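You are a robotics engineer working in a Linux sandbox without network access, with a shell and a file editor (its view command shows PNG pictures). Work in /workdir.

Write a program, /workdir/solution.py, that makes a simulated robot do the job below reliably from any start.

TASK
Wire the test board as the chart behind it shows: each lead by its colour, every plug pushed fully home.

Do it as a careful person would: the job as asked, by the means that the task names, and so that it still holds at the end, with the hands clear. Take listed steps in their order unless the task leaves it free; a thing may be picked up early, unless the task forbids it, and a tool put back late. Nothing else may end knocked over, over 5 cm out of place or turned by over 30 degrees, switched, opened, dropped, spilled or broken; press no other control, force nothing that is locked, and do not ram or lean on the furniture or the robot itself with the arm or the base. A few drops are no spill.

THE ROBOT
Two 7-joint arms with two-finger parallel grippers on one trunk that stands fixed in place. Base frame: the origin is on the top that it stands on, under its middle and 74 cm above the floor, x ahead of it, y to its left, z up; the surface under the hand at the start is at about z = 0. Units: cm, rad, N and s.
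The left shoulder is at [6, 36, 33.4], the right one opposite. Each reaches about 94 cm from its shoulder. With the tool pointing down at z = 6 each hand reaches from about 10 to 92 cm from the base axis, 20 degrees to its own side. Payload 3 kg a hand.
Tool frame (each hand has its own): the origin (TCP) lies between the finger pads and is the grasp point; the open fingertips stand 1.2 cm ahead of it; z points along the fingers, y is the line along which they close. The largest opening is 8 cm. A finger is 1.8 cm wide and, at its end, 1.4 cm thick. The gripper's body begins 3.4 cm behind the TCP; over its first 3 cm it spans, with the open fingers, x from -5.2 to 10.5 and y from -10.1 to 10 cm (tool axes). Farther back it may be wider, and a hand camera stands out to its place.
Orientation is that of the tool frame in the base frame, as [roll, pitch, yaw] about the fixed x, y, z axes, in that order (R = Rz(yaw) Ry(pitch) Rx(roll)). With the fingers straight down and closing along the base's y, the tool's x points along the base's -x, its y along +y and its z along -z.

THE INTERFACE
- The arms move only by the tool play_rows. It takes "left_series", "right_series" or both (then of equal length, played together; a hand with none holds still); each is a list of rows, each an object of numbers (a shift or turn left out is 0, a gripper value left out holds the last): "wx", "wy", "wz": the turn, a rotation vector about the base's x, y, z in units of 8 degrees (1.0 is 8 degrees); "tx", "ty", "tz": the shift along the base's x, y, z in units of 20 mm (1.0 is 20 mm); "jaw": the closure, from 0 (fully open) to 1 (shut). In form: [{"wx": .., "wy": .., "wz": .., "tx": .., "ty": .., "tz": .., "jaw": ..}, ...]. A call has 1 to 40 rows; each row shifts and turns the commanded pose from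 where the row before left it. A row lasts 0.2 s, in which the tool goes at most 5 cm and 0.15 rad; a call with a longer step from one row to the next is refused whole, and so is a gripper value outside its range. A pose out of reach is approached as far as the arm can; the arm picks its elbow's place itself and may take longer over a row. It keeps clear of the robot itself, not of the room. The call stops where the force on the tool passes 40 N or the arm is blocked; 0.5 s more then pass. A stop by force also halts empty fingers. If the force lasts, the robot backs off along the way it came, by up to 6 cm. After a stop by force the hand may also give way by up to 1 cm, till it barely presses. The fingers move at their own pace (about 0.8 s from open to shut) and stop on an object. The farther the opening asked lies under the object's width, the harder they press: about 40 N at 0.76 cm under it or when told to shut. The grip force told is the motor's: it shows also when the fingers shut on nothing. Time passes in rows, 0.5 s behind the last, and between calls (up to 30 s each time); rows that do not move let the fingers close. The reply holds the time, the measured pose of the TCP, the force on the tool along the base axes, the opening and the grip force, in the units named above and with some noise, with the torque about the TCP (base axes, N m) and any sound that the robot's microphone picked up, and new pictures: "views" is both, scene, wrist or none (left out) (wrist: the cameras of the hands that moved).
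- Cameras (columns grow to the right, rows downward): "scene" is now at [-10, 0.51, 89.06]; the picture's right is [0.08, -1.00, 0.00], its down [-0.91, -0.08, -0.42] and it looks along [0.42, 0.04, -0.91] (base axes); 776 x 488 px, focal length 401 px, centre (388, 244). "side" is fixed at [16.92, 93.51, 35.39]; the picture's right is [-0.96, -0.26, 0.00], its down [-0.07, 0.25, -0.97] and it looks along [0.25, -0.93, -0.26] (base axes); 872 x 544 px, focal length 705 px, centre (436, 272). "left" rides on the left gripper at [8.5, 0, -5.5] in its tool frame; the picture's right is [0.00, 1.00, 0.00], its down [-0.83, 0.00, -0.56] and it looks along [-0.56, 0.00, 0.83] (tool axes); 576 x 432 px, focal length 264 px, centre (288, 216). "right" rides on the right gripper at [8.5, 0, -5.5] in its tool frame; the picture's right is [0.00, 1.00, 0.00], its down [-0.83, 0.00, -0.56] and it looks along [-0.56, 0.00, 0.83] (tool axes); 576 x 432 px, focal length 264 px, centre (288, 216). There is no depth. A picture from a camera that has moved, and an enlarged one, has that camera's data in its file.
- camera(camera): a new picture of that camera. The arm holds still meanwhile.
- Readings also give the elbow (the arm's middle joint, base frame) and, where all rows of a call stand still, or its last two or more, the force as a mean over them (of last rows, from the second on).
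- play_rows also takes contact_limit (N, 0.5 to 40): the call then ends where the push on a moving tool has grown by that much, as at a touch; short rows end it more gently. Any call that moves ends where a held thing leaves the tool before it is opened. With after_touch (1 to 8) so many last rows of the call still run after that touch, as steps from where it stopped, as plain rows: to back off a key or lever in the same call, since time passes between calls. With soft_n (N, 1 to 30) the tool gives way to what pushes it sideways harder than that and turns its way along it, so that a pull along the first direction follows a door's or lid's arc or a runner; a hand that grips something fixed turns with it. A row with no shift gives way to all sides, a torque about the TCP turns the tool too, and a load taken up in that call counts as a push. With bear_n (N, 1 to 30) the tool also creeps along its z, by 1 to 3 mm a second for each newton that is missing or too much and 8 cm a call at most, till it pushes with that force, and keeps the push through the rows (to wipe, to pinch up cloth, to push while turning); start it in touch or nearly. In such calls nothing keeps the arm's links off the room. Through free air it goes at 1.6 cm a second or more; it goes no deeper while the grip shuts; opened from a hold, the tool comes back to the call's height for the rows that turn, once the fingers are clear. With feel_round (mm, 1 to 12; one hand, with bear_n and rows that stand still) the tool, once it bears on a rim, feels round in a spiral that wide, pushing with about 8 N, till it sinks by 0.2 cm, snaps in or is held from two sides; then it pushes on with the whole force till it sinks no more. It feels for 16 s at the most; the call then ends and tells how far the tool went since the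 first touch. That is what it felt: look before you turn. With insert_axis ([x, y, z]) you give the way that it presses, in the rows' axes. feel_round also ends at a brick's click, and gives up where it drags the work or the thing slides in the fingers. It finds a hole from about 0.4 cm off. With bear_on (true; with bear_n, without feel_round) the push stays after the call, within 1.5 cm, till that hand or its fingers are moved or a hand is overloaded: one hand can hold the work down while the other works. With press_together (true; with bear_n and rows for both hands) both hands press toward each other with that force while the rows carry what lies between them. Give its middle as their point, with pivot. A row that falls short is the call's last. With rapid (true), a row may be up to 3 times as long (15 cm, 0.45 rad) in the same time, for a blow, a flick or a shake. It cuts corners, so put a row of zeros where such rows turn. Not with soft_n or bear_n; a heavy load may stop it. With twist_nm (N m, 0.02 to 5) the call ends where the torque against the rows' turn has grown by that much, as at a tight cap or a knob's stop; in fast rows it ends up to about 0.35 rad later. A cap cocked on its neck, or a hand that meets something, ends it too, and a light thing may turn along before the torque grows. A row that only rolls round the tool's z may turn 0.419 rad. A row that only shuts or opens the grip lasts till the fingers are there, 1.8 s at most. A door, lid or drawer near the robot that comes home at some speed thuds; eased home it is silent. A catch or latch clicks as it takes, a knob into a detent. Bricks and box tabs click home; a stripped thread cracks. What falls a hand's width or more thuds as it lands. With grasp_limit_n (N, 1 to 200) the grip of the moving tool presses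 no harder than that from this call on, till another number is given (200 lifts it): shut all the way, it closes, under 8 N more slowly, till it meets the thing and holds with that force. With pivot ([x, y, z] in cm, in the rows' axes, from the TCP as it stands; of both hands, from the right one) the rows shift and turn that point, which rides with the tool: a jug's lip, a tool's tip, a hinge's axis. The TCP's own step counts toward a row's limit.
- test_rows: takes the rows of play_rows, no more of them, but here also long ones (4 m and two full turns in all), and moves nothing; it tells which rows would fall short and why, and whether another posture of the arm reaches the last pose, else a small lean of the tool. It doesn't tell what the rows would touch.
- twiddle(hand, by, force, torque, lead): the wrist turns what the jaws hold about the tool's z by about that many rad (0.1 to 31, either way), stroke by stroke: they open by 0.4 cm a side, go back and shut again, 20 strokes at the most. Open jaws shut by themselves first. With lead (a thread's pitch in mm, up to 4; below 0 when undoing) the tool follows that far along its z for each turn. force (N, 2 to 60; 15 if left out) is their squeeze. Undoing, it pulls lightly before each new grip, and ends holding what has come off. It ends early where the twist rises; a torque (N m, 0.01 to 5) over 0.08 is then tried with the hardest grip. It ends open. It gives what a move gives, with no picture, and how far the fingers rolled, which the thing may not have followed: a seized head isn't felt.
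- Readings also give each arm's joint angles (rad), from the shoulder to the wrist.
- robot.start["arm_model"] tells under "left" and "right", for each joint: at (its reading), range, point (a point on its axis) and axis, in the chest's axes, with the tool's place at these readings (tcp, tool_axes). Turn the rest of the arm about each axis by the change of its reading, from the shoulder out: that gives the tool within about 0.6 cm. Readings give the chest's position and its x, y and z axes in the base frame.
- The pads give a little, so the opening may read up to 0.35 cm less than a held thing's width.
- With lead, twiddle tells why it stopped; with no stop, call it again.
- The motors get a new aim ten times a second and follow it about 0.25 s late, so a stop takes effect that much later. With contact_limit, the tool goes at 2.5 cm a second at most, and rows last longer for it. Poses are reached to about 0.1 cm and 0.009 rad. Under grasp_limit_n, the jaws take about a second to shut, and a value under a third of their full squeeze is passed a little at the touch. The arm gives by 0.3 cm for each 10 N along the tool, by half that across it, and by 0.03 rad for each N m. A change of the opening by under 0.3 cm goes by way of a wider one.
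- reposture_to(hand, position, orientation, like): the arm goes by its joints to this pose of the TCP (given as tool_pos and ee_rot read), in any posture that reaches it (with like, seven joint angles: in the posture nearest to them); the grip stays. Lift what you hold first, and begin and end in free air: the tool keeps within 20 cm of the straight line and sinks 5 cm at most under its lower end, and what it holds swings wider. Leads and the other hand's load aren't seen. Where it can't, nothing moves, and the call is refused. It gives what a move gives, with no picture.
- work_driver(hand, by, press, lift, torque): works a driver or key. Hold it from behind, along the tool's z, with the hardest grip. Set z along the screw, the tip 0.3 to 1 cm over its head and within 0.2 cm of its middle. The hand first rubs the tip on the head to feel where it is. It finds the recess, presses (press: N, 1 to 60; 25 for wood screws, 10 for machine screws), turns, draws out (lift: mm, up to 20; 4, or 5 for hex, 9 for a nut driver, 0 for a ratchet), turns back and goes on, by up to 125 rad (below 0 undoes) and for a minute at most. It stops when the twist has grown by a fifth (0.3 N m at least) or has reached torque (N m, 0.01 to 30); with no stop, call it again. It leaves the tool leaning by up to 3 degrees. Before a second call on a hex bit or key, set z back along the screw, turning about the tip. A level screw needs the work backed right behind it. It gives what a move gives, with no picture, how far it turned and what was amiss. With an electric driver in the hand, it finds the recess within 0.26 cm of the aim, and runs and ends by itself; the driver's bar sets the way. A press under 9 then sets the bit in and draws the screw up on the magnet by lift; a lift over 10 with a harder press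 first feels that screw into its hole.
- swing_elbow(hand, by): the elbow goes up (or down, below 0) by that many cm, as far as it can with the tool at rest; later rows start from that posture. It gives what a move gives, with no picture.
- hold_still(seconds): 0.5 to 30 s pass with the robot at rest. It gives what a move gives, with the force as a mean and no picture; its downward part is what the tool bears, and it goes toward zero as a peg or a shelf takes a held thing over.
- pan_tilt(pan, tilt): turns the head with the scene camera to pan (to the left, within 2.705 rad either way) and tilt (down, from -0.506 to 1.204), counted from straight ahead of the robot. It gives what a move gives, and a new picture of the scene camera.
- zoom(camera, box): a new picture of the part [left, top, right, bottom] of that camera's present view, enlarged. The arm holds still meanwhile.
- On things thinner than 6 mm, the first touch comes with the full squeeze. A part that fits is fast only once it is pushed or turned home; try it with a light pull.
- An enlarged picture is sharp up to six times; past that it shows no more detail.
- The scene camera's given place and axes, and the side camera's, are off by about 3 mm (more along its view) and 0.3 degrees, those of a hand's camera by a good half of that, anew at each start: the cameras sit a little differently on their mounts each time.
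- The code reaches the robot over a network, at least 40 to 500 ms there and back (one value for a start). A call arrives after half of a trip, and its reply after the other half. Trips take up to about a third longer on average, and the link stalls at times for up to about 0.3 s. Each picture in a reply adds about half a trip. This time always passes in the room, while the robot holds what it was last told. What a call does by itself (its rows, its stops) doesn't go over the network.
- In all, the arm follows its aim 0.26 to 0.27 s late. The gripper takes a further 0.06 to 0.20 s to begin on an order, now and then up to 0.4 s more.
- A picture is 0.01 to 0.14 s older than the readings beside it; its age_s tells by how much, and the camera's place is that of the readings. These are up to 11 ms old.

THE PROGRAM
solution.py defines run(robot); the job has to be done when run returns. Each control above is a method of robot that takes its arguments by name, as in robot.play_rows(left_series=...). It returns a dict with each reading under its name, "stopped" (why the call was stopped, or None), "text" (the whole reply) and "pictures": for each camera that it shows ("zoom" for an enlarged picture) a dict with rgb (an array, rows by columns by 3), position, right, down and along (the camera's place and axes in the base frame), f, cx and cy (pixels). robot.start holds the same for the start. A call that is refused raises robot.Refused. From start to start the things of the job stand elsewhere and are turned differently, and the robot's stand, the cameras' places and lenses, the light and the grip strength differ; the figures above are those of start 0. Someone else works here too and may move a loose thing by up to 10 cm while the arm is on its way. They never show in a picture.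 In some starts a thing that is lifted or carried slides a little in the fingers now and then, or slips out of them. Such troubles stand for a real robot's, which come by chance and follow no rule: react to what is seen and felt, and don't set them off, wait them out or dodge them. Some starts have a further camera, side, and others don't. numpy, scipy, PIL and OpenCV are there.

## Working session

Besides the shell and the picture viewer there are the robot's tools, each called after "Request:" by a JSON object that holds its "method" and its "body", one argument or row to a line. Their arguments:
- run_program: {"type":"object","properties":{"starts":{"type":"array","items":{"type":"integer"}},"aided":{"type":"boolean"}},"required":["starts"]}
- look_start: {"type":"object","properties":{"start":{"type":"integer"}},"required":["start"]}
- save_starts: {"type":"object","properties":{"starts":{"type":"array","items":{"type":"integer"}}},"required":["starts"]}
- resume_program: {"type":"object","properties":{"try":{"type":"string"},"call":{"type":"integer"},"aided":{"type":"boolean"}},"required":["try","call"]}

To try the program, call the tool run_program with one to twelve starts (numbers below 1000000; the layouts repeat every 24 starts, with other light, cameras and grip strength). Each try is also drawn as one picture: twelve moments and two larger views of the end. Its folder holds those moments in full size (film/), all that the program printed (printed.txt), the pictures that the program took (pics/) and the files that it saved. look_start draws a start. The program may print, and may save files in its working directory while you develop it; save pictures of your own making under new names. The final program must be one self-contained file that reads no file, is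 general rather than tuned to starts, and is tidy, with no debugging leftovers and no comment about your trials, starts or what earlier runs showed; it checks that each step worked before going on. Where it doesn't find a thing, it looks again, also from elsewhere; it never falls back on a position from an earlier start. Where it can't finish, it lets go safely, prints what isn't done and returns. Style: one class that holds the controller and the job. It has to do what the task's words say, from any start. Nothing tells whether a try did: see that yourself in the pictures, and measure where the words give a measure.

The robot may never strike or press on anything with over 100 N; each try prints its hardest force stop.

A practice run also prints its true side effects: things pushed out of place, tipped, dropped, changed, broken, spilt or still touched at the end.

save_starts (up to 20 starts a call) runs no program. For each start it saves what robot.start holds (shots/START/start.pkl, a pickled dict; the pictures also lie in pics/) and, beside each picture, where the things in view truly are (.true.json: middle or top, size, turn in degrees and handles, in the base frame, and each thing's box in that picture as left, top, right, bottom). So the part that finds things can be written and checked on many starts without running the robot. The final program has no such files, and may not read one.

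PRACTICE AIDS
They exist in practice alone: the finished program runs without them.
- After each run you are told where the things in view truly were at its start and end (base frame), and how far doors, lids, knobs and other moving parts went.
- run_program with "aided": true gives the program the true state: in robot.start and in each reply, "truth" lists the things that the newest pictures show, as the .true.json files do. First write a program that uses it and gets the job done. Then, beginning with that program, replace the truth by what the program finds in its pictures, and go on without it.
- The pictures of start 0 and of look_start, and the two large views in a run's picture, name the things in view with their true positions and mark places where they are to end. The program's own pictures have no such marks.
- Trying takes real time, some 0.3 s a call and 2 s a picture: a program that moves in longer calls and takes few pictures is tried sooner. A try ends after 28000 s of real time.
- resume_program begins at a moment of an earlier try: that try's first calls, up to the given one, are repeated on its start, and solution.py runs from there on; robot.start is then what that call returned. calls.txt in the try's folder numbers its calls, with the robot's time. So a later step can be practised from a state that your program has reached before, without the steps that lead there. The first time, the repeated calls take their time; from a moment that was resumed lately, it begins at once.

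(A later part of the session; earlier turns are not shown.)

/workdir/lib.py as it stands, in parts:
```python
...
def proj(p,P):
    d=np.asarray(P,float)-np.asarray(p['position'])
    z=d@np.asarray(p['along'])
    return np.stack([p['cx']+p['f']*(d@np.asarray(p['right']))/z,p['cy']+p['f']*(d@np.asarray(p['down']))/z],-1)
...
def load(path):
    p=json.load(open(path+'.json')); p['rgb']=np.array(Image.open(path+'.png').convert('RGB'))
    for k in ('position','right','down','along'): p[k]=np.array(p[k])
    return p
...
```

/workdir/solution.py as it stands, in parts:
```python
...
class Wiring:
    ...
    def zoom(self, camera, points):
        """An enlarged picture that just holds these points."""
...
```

View /workdir/runs/037_start163/film.png

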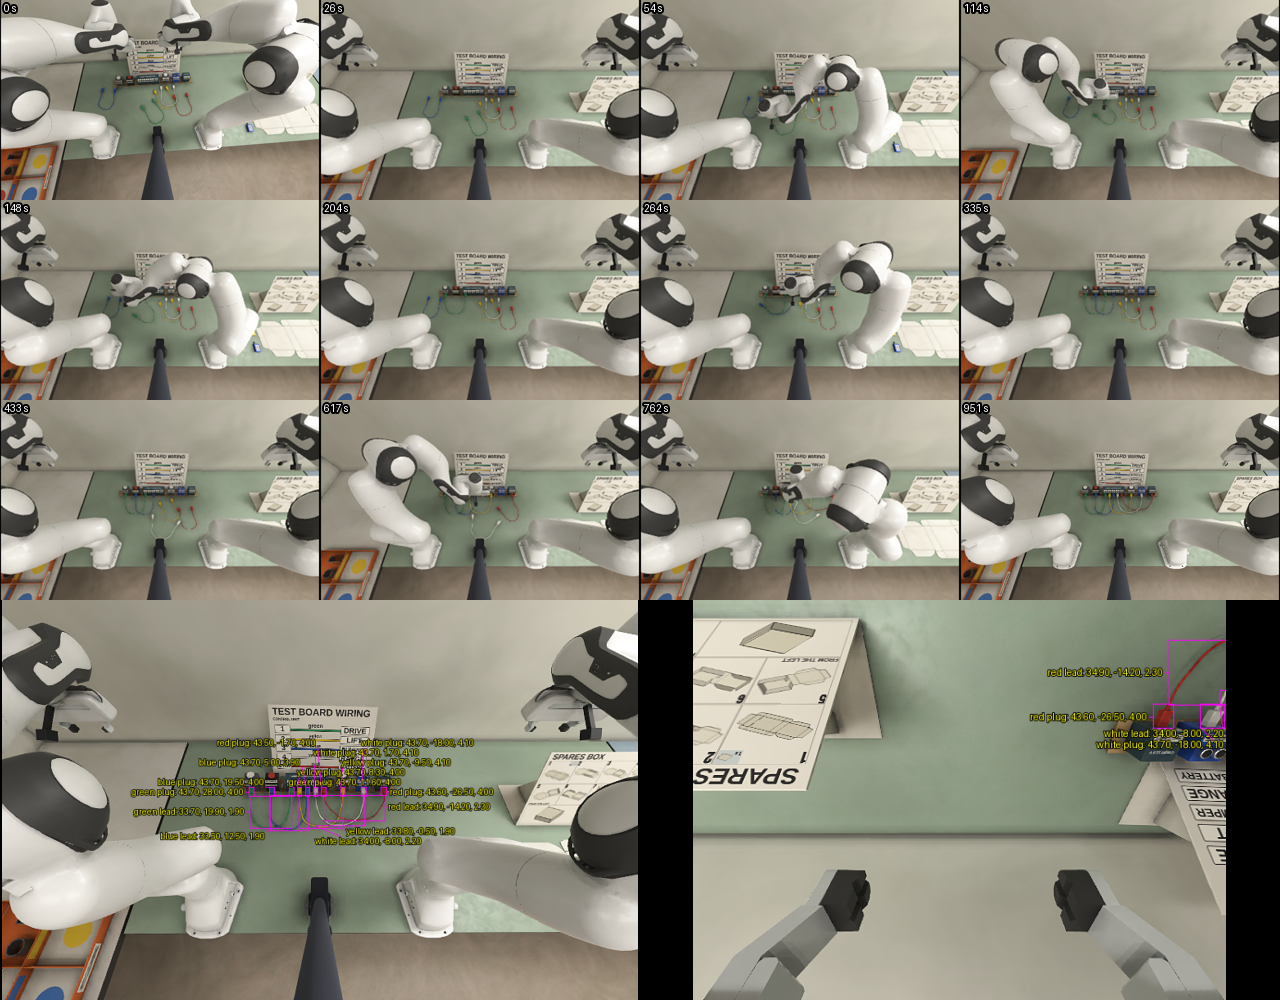

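Request:
{"method": "run_program", "body": {
  "starts": [171,175,176,178,179,180,181,185]
}}

```text
start 171: the program ran to its end; ended at 791 s after 365 calls; force stops 0; side effects: none; picture: runs/038_start171/film.png
truly, at the start (base frame, cm): green lead middle [25.8, 17.0, 0.4]; green plug middle [37.4, 22.2, 0.8], turned -86.0 degrees; green plug middle [35.6, 11.1, 0.9], turned -94.0 degrees; yellow lead middle [27.5, -8.8, 0.3]; yellow plug middle [39.4, -9.4, 0.8], turned -119.0 degrees; yellow plug middle [34.3, -18.5, 0.8], turned -119.0 degrees; blue lead middle [26.3, 32.4, 0.3]; blue plug middle [33.8, 41.6, 0.8], turned -65.0 degrees; blue plug middle [38.2, 32.2, 0.8], turned -65.0 degrees; white lead middle [29.3, 6.6, 0.3]; white plug middle [41.2, 5.8, 0.8], turned -120.0 degrees; white plug middle [36.0, -3.2, 0.8], turned -120.0 degrees; red lead middle [31.9, -32.3, 0.3]; red plug middle [41.8, -26.1, 0.8], turned -84.0 degrees; red plug middle [42.9, -36.5, 0.8], turned -84.0 degrees; wiring chart middle [63.0, 2.1, 13.3], turned -90.0 degrees
truly, at the end (base frame, cm): green lead middle [33.7, 19.8, 1.9]; green plug middle [43.7, 28.0, 4.0], turned -90.0 degrees; green plug middle [43.7, 11.6, 4.0], turned -90.0 degrees; yellow lead middle [33.7, -0.6, 2.1]; yellow plug middle [43.7, 8.3, 4.0], turned -90.0 degrees; yellow plug middle [43.7, -9.5, 4.0], turned -90.0 degrees; blue lead middle [33.5, 12.1, 2.0]; blue plug middle [43.7, 19.5, 4.0], turned -90.0 degrees; blue plug middle [43.7, 4.9, 4.0], turned -88.0 degrees; white lead middle [34.1, -8.0, 1.9]; white plug middle [43.7, 1.8, 4.0], turned -92.0 degrees; white plug middle [43.7, -18.0, 4.0], turned -91.0 degrees; red lead middle [34.9, -14.0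, 2.5]; red plug middle [43.6, -1.6, 4.0], turned -90.0 degrees; red plug middle [43.6, -26.5, 4.0], turned -90.0 degrees

start 175: the program ran to its end; ended at 1047 s after 405 calls; force stops 0; side effects: none; picture: runs/038_start175/film.png
truly, at the start (base frame, cm): green lead middle [30.0, 4.2, 0.3]; green plug middle [40.3, 10.0, 0.8], turned -87.0 degrees; green plug middle [40.9, -0.4, 0.8], turned -87.0 degrees; yellow lead middle [19.6, -19.1, 0.3]; yellow plug middle [28.0, -10.6, 0.8], turned -71.0 degrees; yellow plug middle [31.4, -20.5, 0.8], turned -71.0 degrees; blue lead middle [33.5, 35.8, 0.3]; blue plug middle [45.2, 34.2, 0.8], turned -124.0 degrees; blue plug middle [39.5, 25.5, 0.8], turned -124.0 degrees; white lead middle [29.9, -17.3, 0.4]; white plug middle [41.3, -13.2, 0.8], turned -99.0 degrees; white plug middle [39.6, -23.5, 0.8], turned -99.0 degrees; red lead middle [31.1, -44.4, 0.3]; red plug middle [41.2, -38.5, 0.8], turned -86.0 degrees; red plug middle [41.9, -48.9, 0.8], turned -86.0 degrees; wiring chart middle [62.4, -5.1, 13.3], turned -87.0 degrees
truly, at the end (base frame, cm): green lead middle [33.6, 9.7, 1.8]; green plug middle [43.7, 18.0, 4.0], turned -88.0 degrees; green plug middle [43.7, 1.7, 4.0], turned -92.0 degrees; yellow lead middle [33.8, -10.5, 1.9]; yellow plug middle [43.7, -1.7, 4.0], turned -90.0 degrees; yellow plug middle [43.8, -19.5, 4.0], turned -90.0 degrees; blue lead middle [33.5, 2.4, 2.0]; blue plug middle [43.7, 9.5, 4.1], turned -90.0 degrees; blue plug middle [43.7, -4.9, 4.0], turned -93.0 degrees; white lead middle [34.1, -18.3, 2.0]; white plug middle [43.7, -8.2, 4.0], turned -91.0 degrees; white plug middle [43.7, -28.0, 4.0], turned -90.0 degrees; red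 lead middle [34.9, -24.0, 2.4]; red plug middle [43.6, -11.6, 4.0], turned -90.0 degrees; red plug middle [43.6, -36.5, 4.0], turned -90.0 degrees
Trying again: the right arm has too little room to carry the red plug.
Trying again: the red lead was held back on its way.
Trying again: the fingers closed to 0.0 cm on the red lead.

start 176: the program ran to its end; ended at 1033 s after 462 calls; force stops 0; side effects: none; picture: runs/038_start176/film.png
truly, at the start (base frame, cm): green lead middle [23.8, 16.1, 0.4]; green plug middle [33.9, 22.4, 0.8], turned -83.0 degrees; green plug middle [35.0, 12.1, 0.8], turned -84.0 degrees; yellow lead middle [27.7, -22.0, 0.4]; yellow plug middle [33.7, -11.8, 0.8], turned -56.0 degrees; yellow plug middle [39.6, -20.5, 0.8], turned -57.0 degrees; blue lead middle [28.8, 20.3, 0.3]; blue plug middle [36.3, 29.6, 0.8], turned -65.0 degrees; blue plug middle [40.7, 20.2, 0.8], turned -65.0 degrees; white lead middle [30.4, -8.1, 0.3]; white plug middle [40.9, -2.7, 0.8], turned -89.0 degrees; white plug middle [41.2, -13.1, 0.8], turned -87.0 degrees; red lead middle [26.6, -31.6, 0.4]; red plug middle [38.2, -29.1, 0.8], turned -105.0 degrees; red plug middle [35.5, -39.2, 0.8], turned -105.0 degrees; wiring chart middle [63.6, 3.2, 13.3], turned -89.0 degrees
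truly, at the end (base frame, cm): green lead middle [33.6, 19.8, 2.1]; green plug middle [43.7, 28.0, 4.0], turned -90.0 degrees; green plug middle [43.7, 11.6, 4.0], turned -90.0 degrees; yellow lead middle [33.8, -0.9, 1.9]; yellow plug middle [43.7, 8.3, 4.0], turned -90.0 degrees; yellow plug middle [43.7, -9.5, 4.0], turned -90.0 degrees; blue lead middle [33.5, 12.3, 2.0]; blue plug middle [43.7, 19.5, 4.0], turned -90.0 degrees; blue plug middle [43.7, 5.0, 4.0], turned -90.0 degrees; white lead middle [34.1, -8.2, 1.8]; white plug middle [43.7, 1.7, 4.0], turned -90.0 degrees; white plug middle [43.7, -18.0, 4.0], turned -90.0 degrees; red lead middle [34.9, -14.1, 2.3]; red plug middle [43.6, -1.6, 4.0], turned -90.0 degrees; red plug middle [43.6, -26.5, 4.0], turned -90.0 degrees

start 178: the program ran to its end; ended at 841 s after 364 calls; force stops 0; side effects: none; picture: runs/038_start178/film.png
truly, at the start (base frame, cm): green lead middle [29.2, 19.2, 0.3]; green plug middle [41.0, 20.5, 0.8], turned -110.0 degrees; green plug middle [37.4, 10.7, 0.8], turned -110.0 degrees; yellow lead middle [30.0, -13.0, 0.3]; yellow plug middle [41.1, -8.7, 0.8], turned -95.0 degrees; yellow plug middle [40.3, -19.1, 0.8], turned -95.0 degrees; blue lead middle [25.5, 36.2, 0.3]; blue plug middle [37.3, 38.0, 0.8], turned -107.0 degrees; blue plug middle [34.2, 28.0, 0.8], turned -107.0 degrees; white lead middle [22.3, 2.0, 0.3]; white plug middle [34.0, 4.1, 0.8], turned -106.0 degrees; white plug middle [31.2, -5.9, 0.8], turned -106.0 degrees; red lead middle [20.8, -21.2, 0.4]; red plug middle [31.4, -16.1, 0.8], turned -90.0 degrees; red plug middle [31.2, -26.6, 0.8], turned -91.0 degrees; wiring chart middle [63.2, 2.7, 13.3],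 turned -93.0 degrees
truly, at the end (base frame, cm): green lead middle [33.6, 20.0, 1.9]; green plug middle [43.7, 28.0, 4.0], turned -90.0 degrees; green plug middle [43.7, 11.7, 4.0], turned -93.0 degrees; yellow lead middle [33.8, -0.5, 1.9]; yellow plug middle [43.7, 8.3, 4.0], turned -90.0 degrees; yellow plug middle [43.7, -9.5, 4.0], turned -91.0 degrees; blue lead middle [33.5, 12.1, 2.0]; blue plug middle [43.7, 19.5, 4.0], turned -90.0 degrees; blue plug middle [43.7, 5.0, 4.0], turned -90.0 degrees; white lead middle [34.0, -8.1, 2.2]; white plug middle [43.7, 1.7, 4.1], turned -90.0 degrees; white plug middle [43.7, -18.0, 4.1], turned -90.0 degrees; red lead middle [35.0, -14.1, 2.3]; red plug middle [43.6, -1.6, 4.0], turned -89.0 degrees; red plug middle [43.6, -26.5, 4.0], turned -90.0 degrees

start 179: the program ran to its end; ended at 867 s after 336 calls; force stops 0; side effects: none; picture: runs/038_start179/film.png
truly, at the start (base frame, cm): green lead middle [29.5, 20.3, 0.3]; green plug middle [41.3, 21.5, 0.8], turned -111.0 degrees; green plug middle [37.7, 11.7, 0.8], turned -111.0 degrees; yellow lead middle [16.6, -7.8, 0.3]; yellow plug middle [26.2, -0.7, 0.8], turned -80.0 degrees; yellow plug middle [28.0, -11.0, 0.8], turned -80.0 degrees; blue lead middle [31.8, 40.4, 0.3]; blue plug middle [43.1, 43.9, 0.8], turned -99.0 degrees; blue plug middle [41.5, 33.6, 0.8], turned -99.0 degrees; white lead middle [28.2, -1.8, 0.3]; white plug middle [38.2, 1.2, 0.8], turned -86.0 degrees; white plug middle [38.9, -9.1, 0.8], turned -86.0 degrees; red lead middle [29.4, -21.9, 0.3]; red plug middle [40.1, -17.1, 0.8], turned -92.0 degrees; red plug middle [39.7, -27.5, 0.8], turned -92.0 degrees; wiring chart middle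 [63.5, 0.0, 13.3], turned -92.0 degrees
truly, at the end (base frame, cm): green lead middle [33.7, 19.8, 1.9]; green plug middle [43.7, 28.0, 4.0], turned -90.0 degrees; green plug middle [43.7, 11.6, 4.0], turned -90.0 degrees; yellow lead middle [33.7, -0.6, 2.1]; yellow plug middle [43.7, 8.3, 4.0], turned -90.0 degrees; yellow plug middle [43.8, -9.5, 4.0], turned -90.0 degrees; blue lead middle [33.5, 12.3, 2.0]; blue plug middle [43.7, 19.5, 4.0], turned -90.0 degrees; blue plug middle [43.7, 5.0, 4.0], turned -90.0 degrees; white lead middle [34.3, -6.5, 2.1]; white plug middle [43.7, 1.8, 4.0], turned -91.0 degrees; white plug middle [43.7, -18.0, 4.1], turned -90.0 degrees; red lead middle [34.9, -14.0, 2.5]; red plug middle [43.6, -1.6, 4.0], turned -90.0 degrees; red plug middle [43.6, -26.5, 4.0], turned -90.0 degrees

start 180: the program ran to its end; ended at 809 s after 355 calls; force stops 0; side effects: none; picture: runs/038_start180/film.png
truly, at the start (base frame, cm): green lead middle [25.0, 9.2, 0.3]; green plug middle [36.5, 12.1, 0.8], turned -102.0 degrees; green plug middle [34.4, 1.9, 0.8], turned -102.0 degrees; yellow lead middle [23.4, -15.4, 0.4]; yellow plug middle [33.4, -8.8, 0.8], turned -82.0 degrees; yellow plug middle [34.7, -19.1, 0.8], turned -83.0 degrees; blue lead middle [35.4, 43.4, 0.3]; blue plug middle [47.1, 41.6, 0.8], turned -125.0 degrees; blue plug middle [41.2, 33.1, 0.8], turned -125.0 degrees; white lead middle [25.3, -6.6, 0.3]; white plug middle [36.3, -2.2, 0.8], turned -94.0 degrees; white plug middle [35.5, -12.6, 0.8], turned -94.0 degrees; red lead middle [23.6, -37.8, 0.3]; red plug middle [32.5, -30.2, 0.8], turned -76.0 degrees; red plug middle [35.1, -40.3, 0.8], turned -76.0 degrees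; wiring chart middle [63.1, -3.5, 13.3], turned -88.0 degrees
truly, at the end (base frame, cm): green lead middle [33.6, 20.0, 1.9]; green plug middle [43.7, 28.0, 4.0], turned -90.0 degrees; green plug middle [43.7, 11.7, 4.0], turned -92.0 degrees; yellow lead middle [33.8, -0.7, 1.9]; yellow plug middle [43.7, 8.3, 4.0], turned -90.0 degrees; yellow plug middle [43.7, -9.5, 4.0], turned -90.0 degrees; blue lead middle [33.5, 12.2, 2.0]; blue plug middle [43.7, 19.5, 4.0], turned -90.0 degrees; blue plug middle [43.7, 5.0, 4.0], turned -90.0 degrees; white lead middle [34.0, -7.9, 1.9]; white plug middle [43.7, 1.7, 4.0], turned -90.0 degrees; white plug middle [43.7, -17.9, 4.1], turned -92.0 degrees; red lead middle [34.9, -13.9, 2.5]; red plug middle [43.6, -1.6, 4.0], turned -90.0 degrees; red plug middle [43.6, -26.5, 4.0], turned -90.0 degrees

start 181: the program ran to its end; ended at 961 s after 433 calls; force stops 0; side effects: none; picture: runs/038_start181/film.png
truly, at the start (base frame, cm): green lead middle [19.6, 2.7, 0.4]; green plug middle [27.5, 11.6, 0.8], turned -67.0 degrees; green plug middle [31.5, 2.0, 0.8], turned -68.0 degrees; yellow lead middle [23.8, -21.5, 0.3]; yellow plug middle [30.6, -11.7, 0.8], turned -61.0 degrees; yellow plug middle [35.7, -20.8, 0.8], turned -61.0 degrees; blue lead middle [28.3, 22.1, 0.3]; blue plug middle [39.9, 24.7, 0.8], turned -103.0 degrees; blue plug middle [37.5, 14.5, 0.8], turned -103.0 degrees; white lead middle [29.5, -0.9, 0.3]; white plug middle [40.7, 3.2, 0.8], turned -96.0 degrees; white plug middle [39.6, -7.1, 0.8], turned -96.0 degrees; red lead middle [31.3, -23.1, 0.7]; red plug middle [42.3, -25.3, 0.8], turned -125.0 degrees; red plug middle [36.4, -33.8, 0.8],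 turned -125.0 degrees; wiring chart middle [63.0, 2.5, 13.3], turned -92.0 degrees
truly, at the end (base frame, cm): green lead middle [33.6, 19.8, 2.1]; green plug middle [43.7, 28.0, 4.1], turned -90.0 degrees; green plug middle [43.8, 11.6, 4.0], turned -90.0 degrees; yellow lead middle [33.7, -0.8, 2.0]; yellow plug middle [43.7, 8.3, 4.0], turned -90.0 degrees; yellow plug middle [43.7, -9.5, 4.0], turned -90.0 degrees; blue lead middle [33.5, 12.1, 1.9]; blue plug middle [43.7, 19.5, 4.1], turned -90.0 degrees; blue plug middle [43.7, 4.9, 4.0], turned -87.0 degrees; white lead middle [34.1, -7.8, 1.9]; white plug middle [43.7, 1.8, 4.0], turned -92.0 degrees; white plug middle [43.7, -17.9, 4.0], turned -92.0 degrees; red lead middle [35.0, -13.9, 2.8]; red plug middle [43.6, -1.6, 4.0], turned -90.0 degrees; red plug middle [43.6, -26.5, 4.0], turned -90.0 degrees

start 185: the program ran to its end; ended at 891 s after 386 calls; force stops 0; side effects: none; picture: runs/038_start185/film.png
truly, at the start (base frame, cm): green lead middle [27.9, 9.4, 0.3]; green plug middle [39.2, 13.0, 0.8], turned -98.0 degrees; green plug middle [37.7, 2.7, 0.8], turned -98.0 degrees; yellow lead middle [26.8, -29.7, 0.3]; yellow plug middle [35.3, -21.4, 0.8], turned -72.0 degrees; yellow plug middle [38.6, -31.2, 0.8], turned -72.0 degrees; blue lead middle [14.9, 15.8, 0.3]; blue plug middle [26.1, 19.6, 0.8], turned -97.0 degrees; blue plug middle [24.8, 9.3, 0.8], turned -97.0 degrees; white lead middle [23.1, -9.5, 0.3]; white plug middle [33.5, -3.8, 0.8], turned -87.0 degrees; white plug middle [34.0, -14.2, 0.8], turned -87.0 degrees; red lead middle [35.9, -50.9, 0.3]; red plug middle [42.2, -41.0, 0.8], turned -59.0 degrees; red plug middle [47.6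, -49.9, 0.8], turned -59.0 degrees; wiring chart middle [62.5, -5.1, 13.3], turned -88.0 degrees
truly, at the end (base frame, cm): green lead middle [33.7, 9.8, 1.9]; green plug middle [43.7, 18.0, 4.0], turned -89.0 degrees; green plug middle [43.7, 1.6, 4.0], turned -90.0 degrees; yellow lead middle [33.7, -10.7, 2.1]; yellow plug middle [43.7, -1.7, 4.0], turned -90.0 degrees; yellow plug middle [43.7, -19.5, 4.0], turned -90.0 degrees; blue lead middle [33.5, 2.3, 2.0]; blue plug middle [43.7, 9.5, 4.0], turned -90.0 degrees; blue plug middle [43.7, -5.0, 4.0], turned -90.0 degrees; white lead middle [34.1, -18.1, 1.9]; white plug middle [43.7, -8.3, 4.0], turned -91.0 degrees; white plug middle [43.7, -28.0, 4.1], turned -90.0 degrees; red lead middle [34.9, -24.0, 2.5]; red plug middle [43.6, -11.6, 4.0], turned -90.0 degrees; red plug middle [43.6, -36.5, 4.0], turned -90.0 degrees
```

View /workdir/runs/038_start175/film.png

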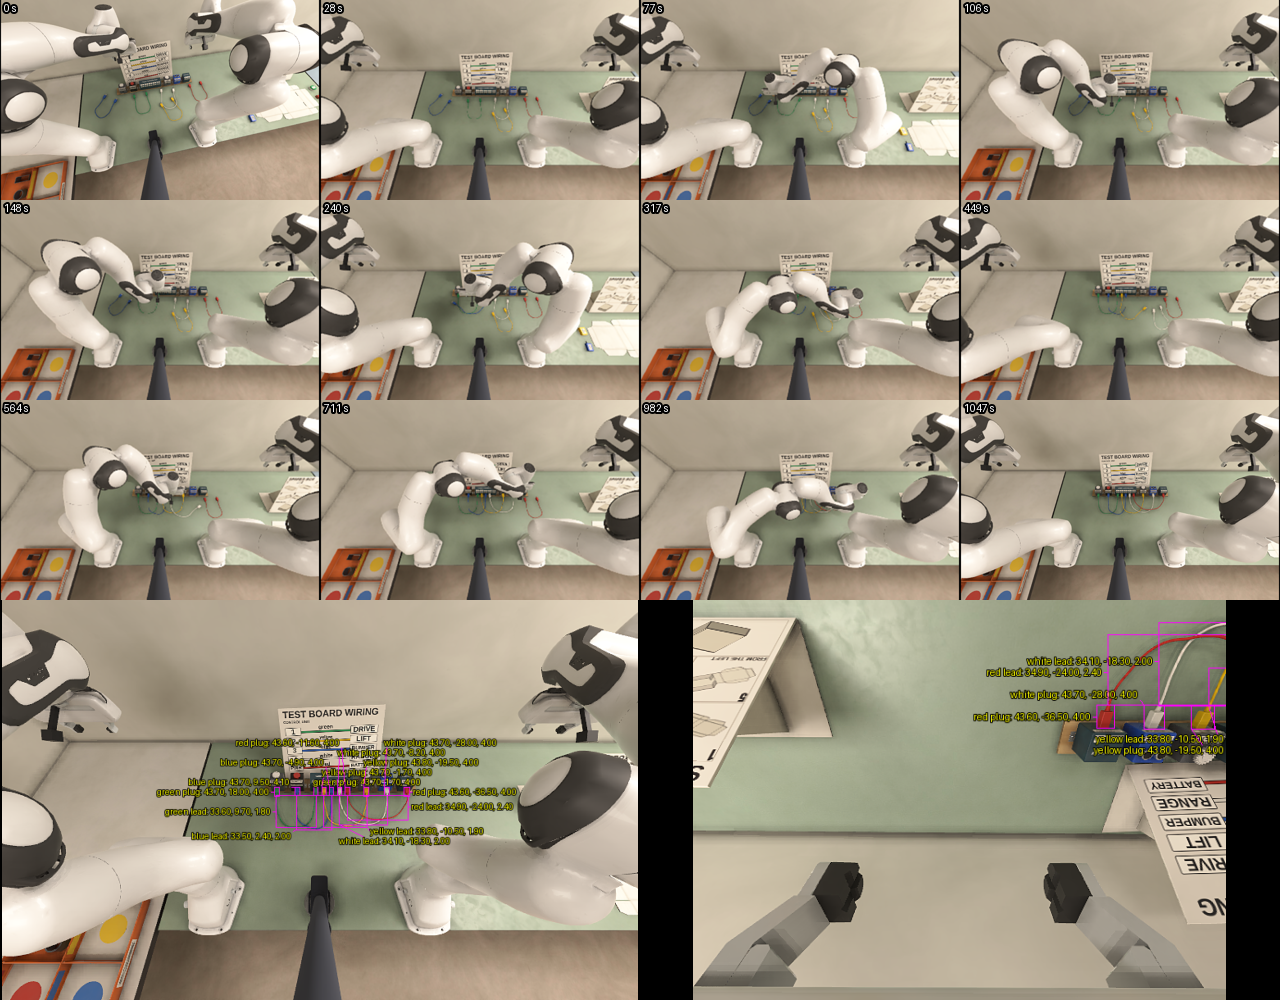

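```bash
cd /workdir && cmp solution.py final_v8.py && cmp solution.py runs/038_start175/solution.py && echo same; cat runs/037_*/printed.txt runs/038_*/printed.txt; python - <<'E'
from lib import *
import glob,cv2,numpy as np
fs=sorted(glob.glob('runs/038_start175/pics/*zoom.png'),key=lambda f:int(f.split('/')[-1].split('_')[0]))
ims=[]
for f in fs:
    p=load(f[:-4])
    if p['position'][2]>60 and p['cx']<100 and p['f']<900:
        im=p['rgb'].copy(); cv2.putText(im,f.split('/')[-1][:3],(5,30),0,1,(255,0,0),2); ims.append(cv2.resize(im,(388,244)))
print(len(ims))
ims=ims[-12:]
while len(ims)%4: ims.append(np.zeros_like(ims[0]))
cv2.imwrite('v/a.png',np.vstack([np.hstack(ims[i:i+4]) for i in range(0,len(ims),4)])[...,::-1])
E
```

```text
same
Trying again: the fingers met something beside the blue lead.
Trying again: the right arm has too little room to carry the red plug.
Trying again: the red lead was held back on its way.
Trying again: the fingers closed to 0.0 cm on the red lead.
0Traceback (most recent call last):
  File "<stdin>", line 12, in <module>
    return _nx.concatenate(arrs, 0, dtype=dtype, casting=casting)
           ~~~~~~~~~~~~~~~^^^^^^^^^^^^^^^^^^^^^^^^^^^^^^^^^^^^^^^
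ValueError: need at least one array to concatenate
```

View /workdir/v/a.png

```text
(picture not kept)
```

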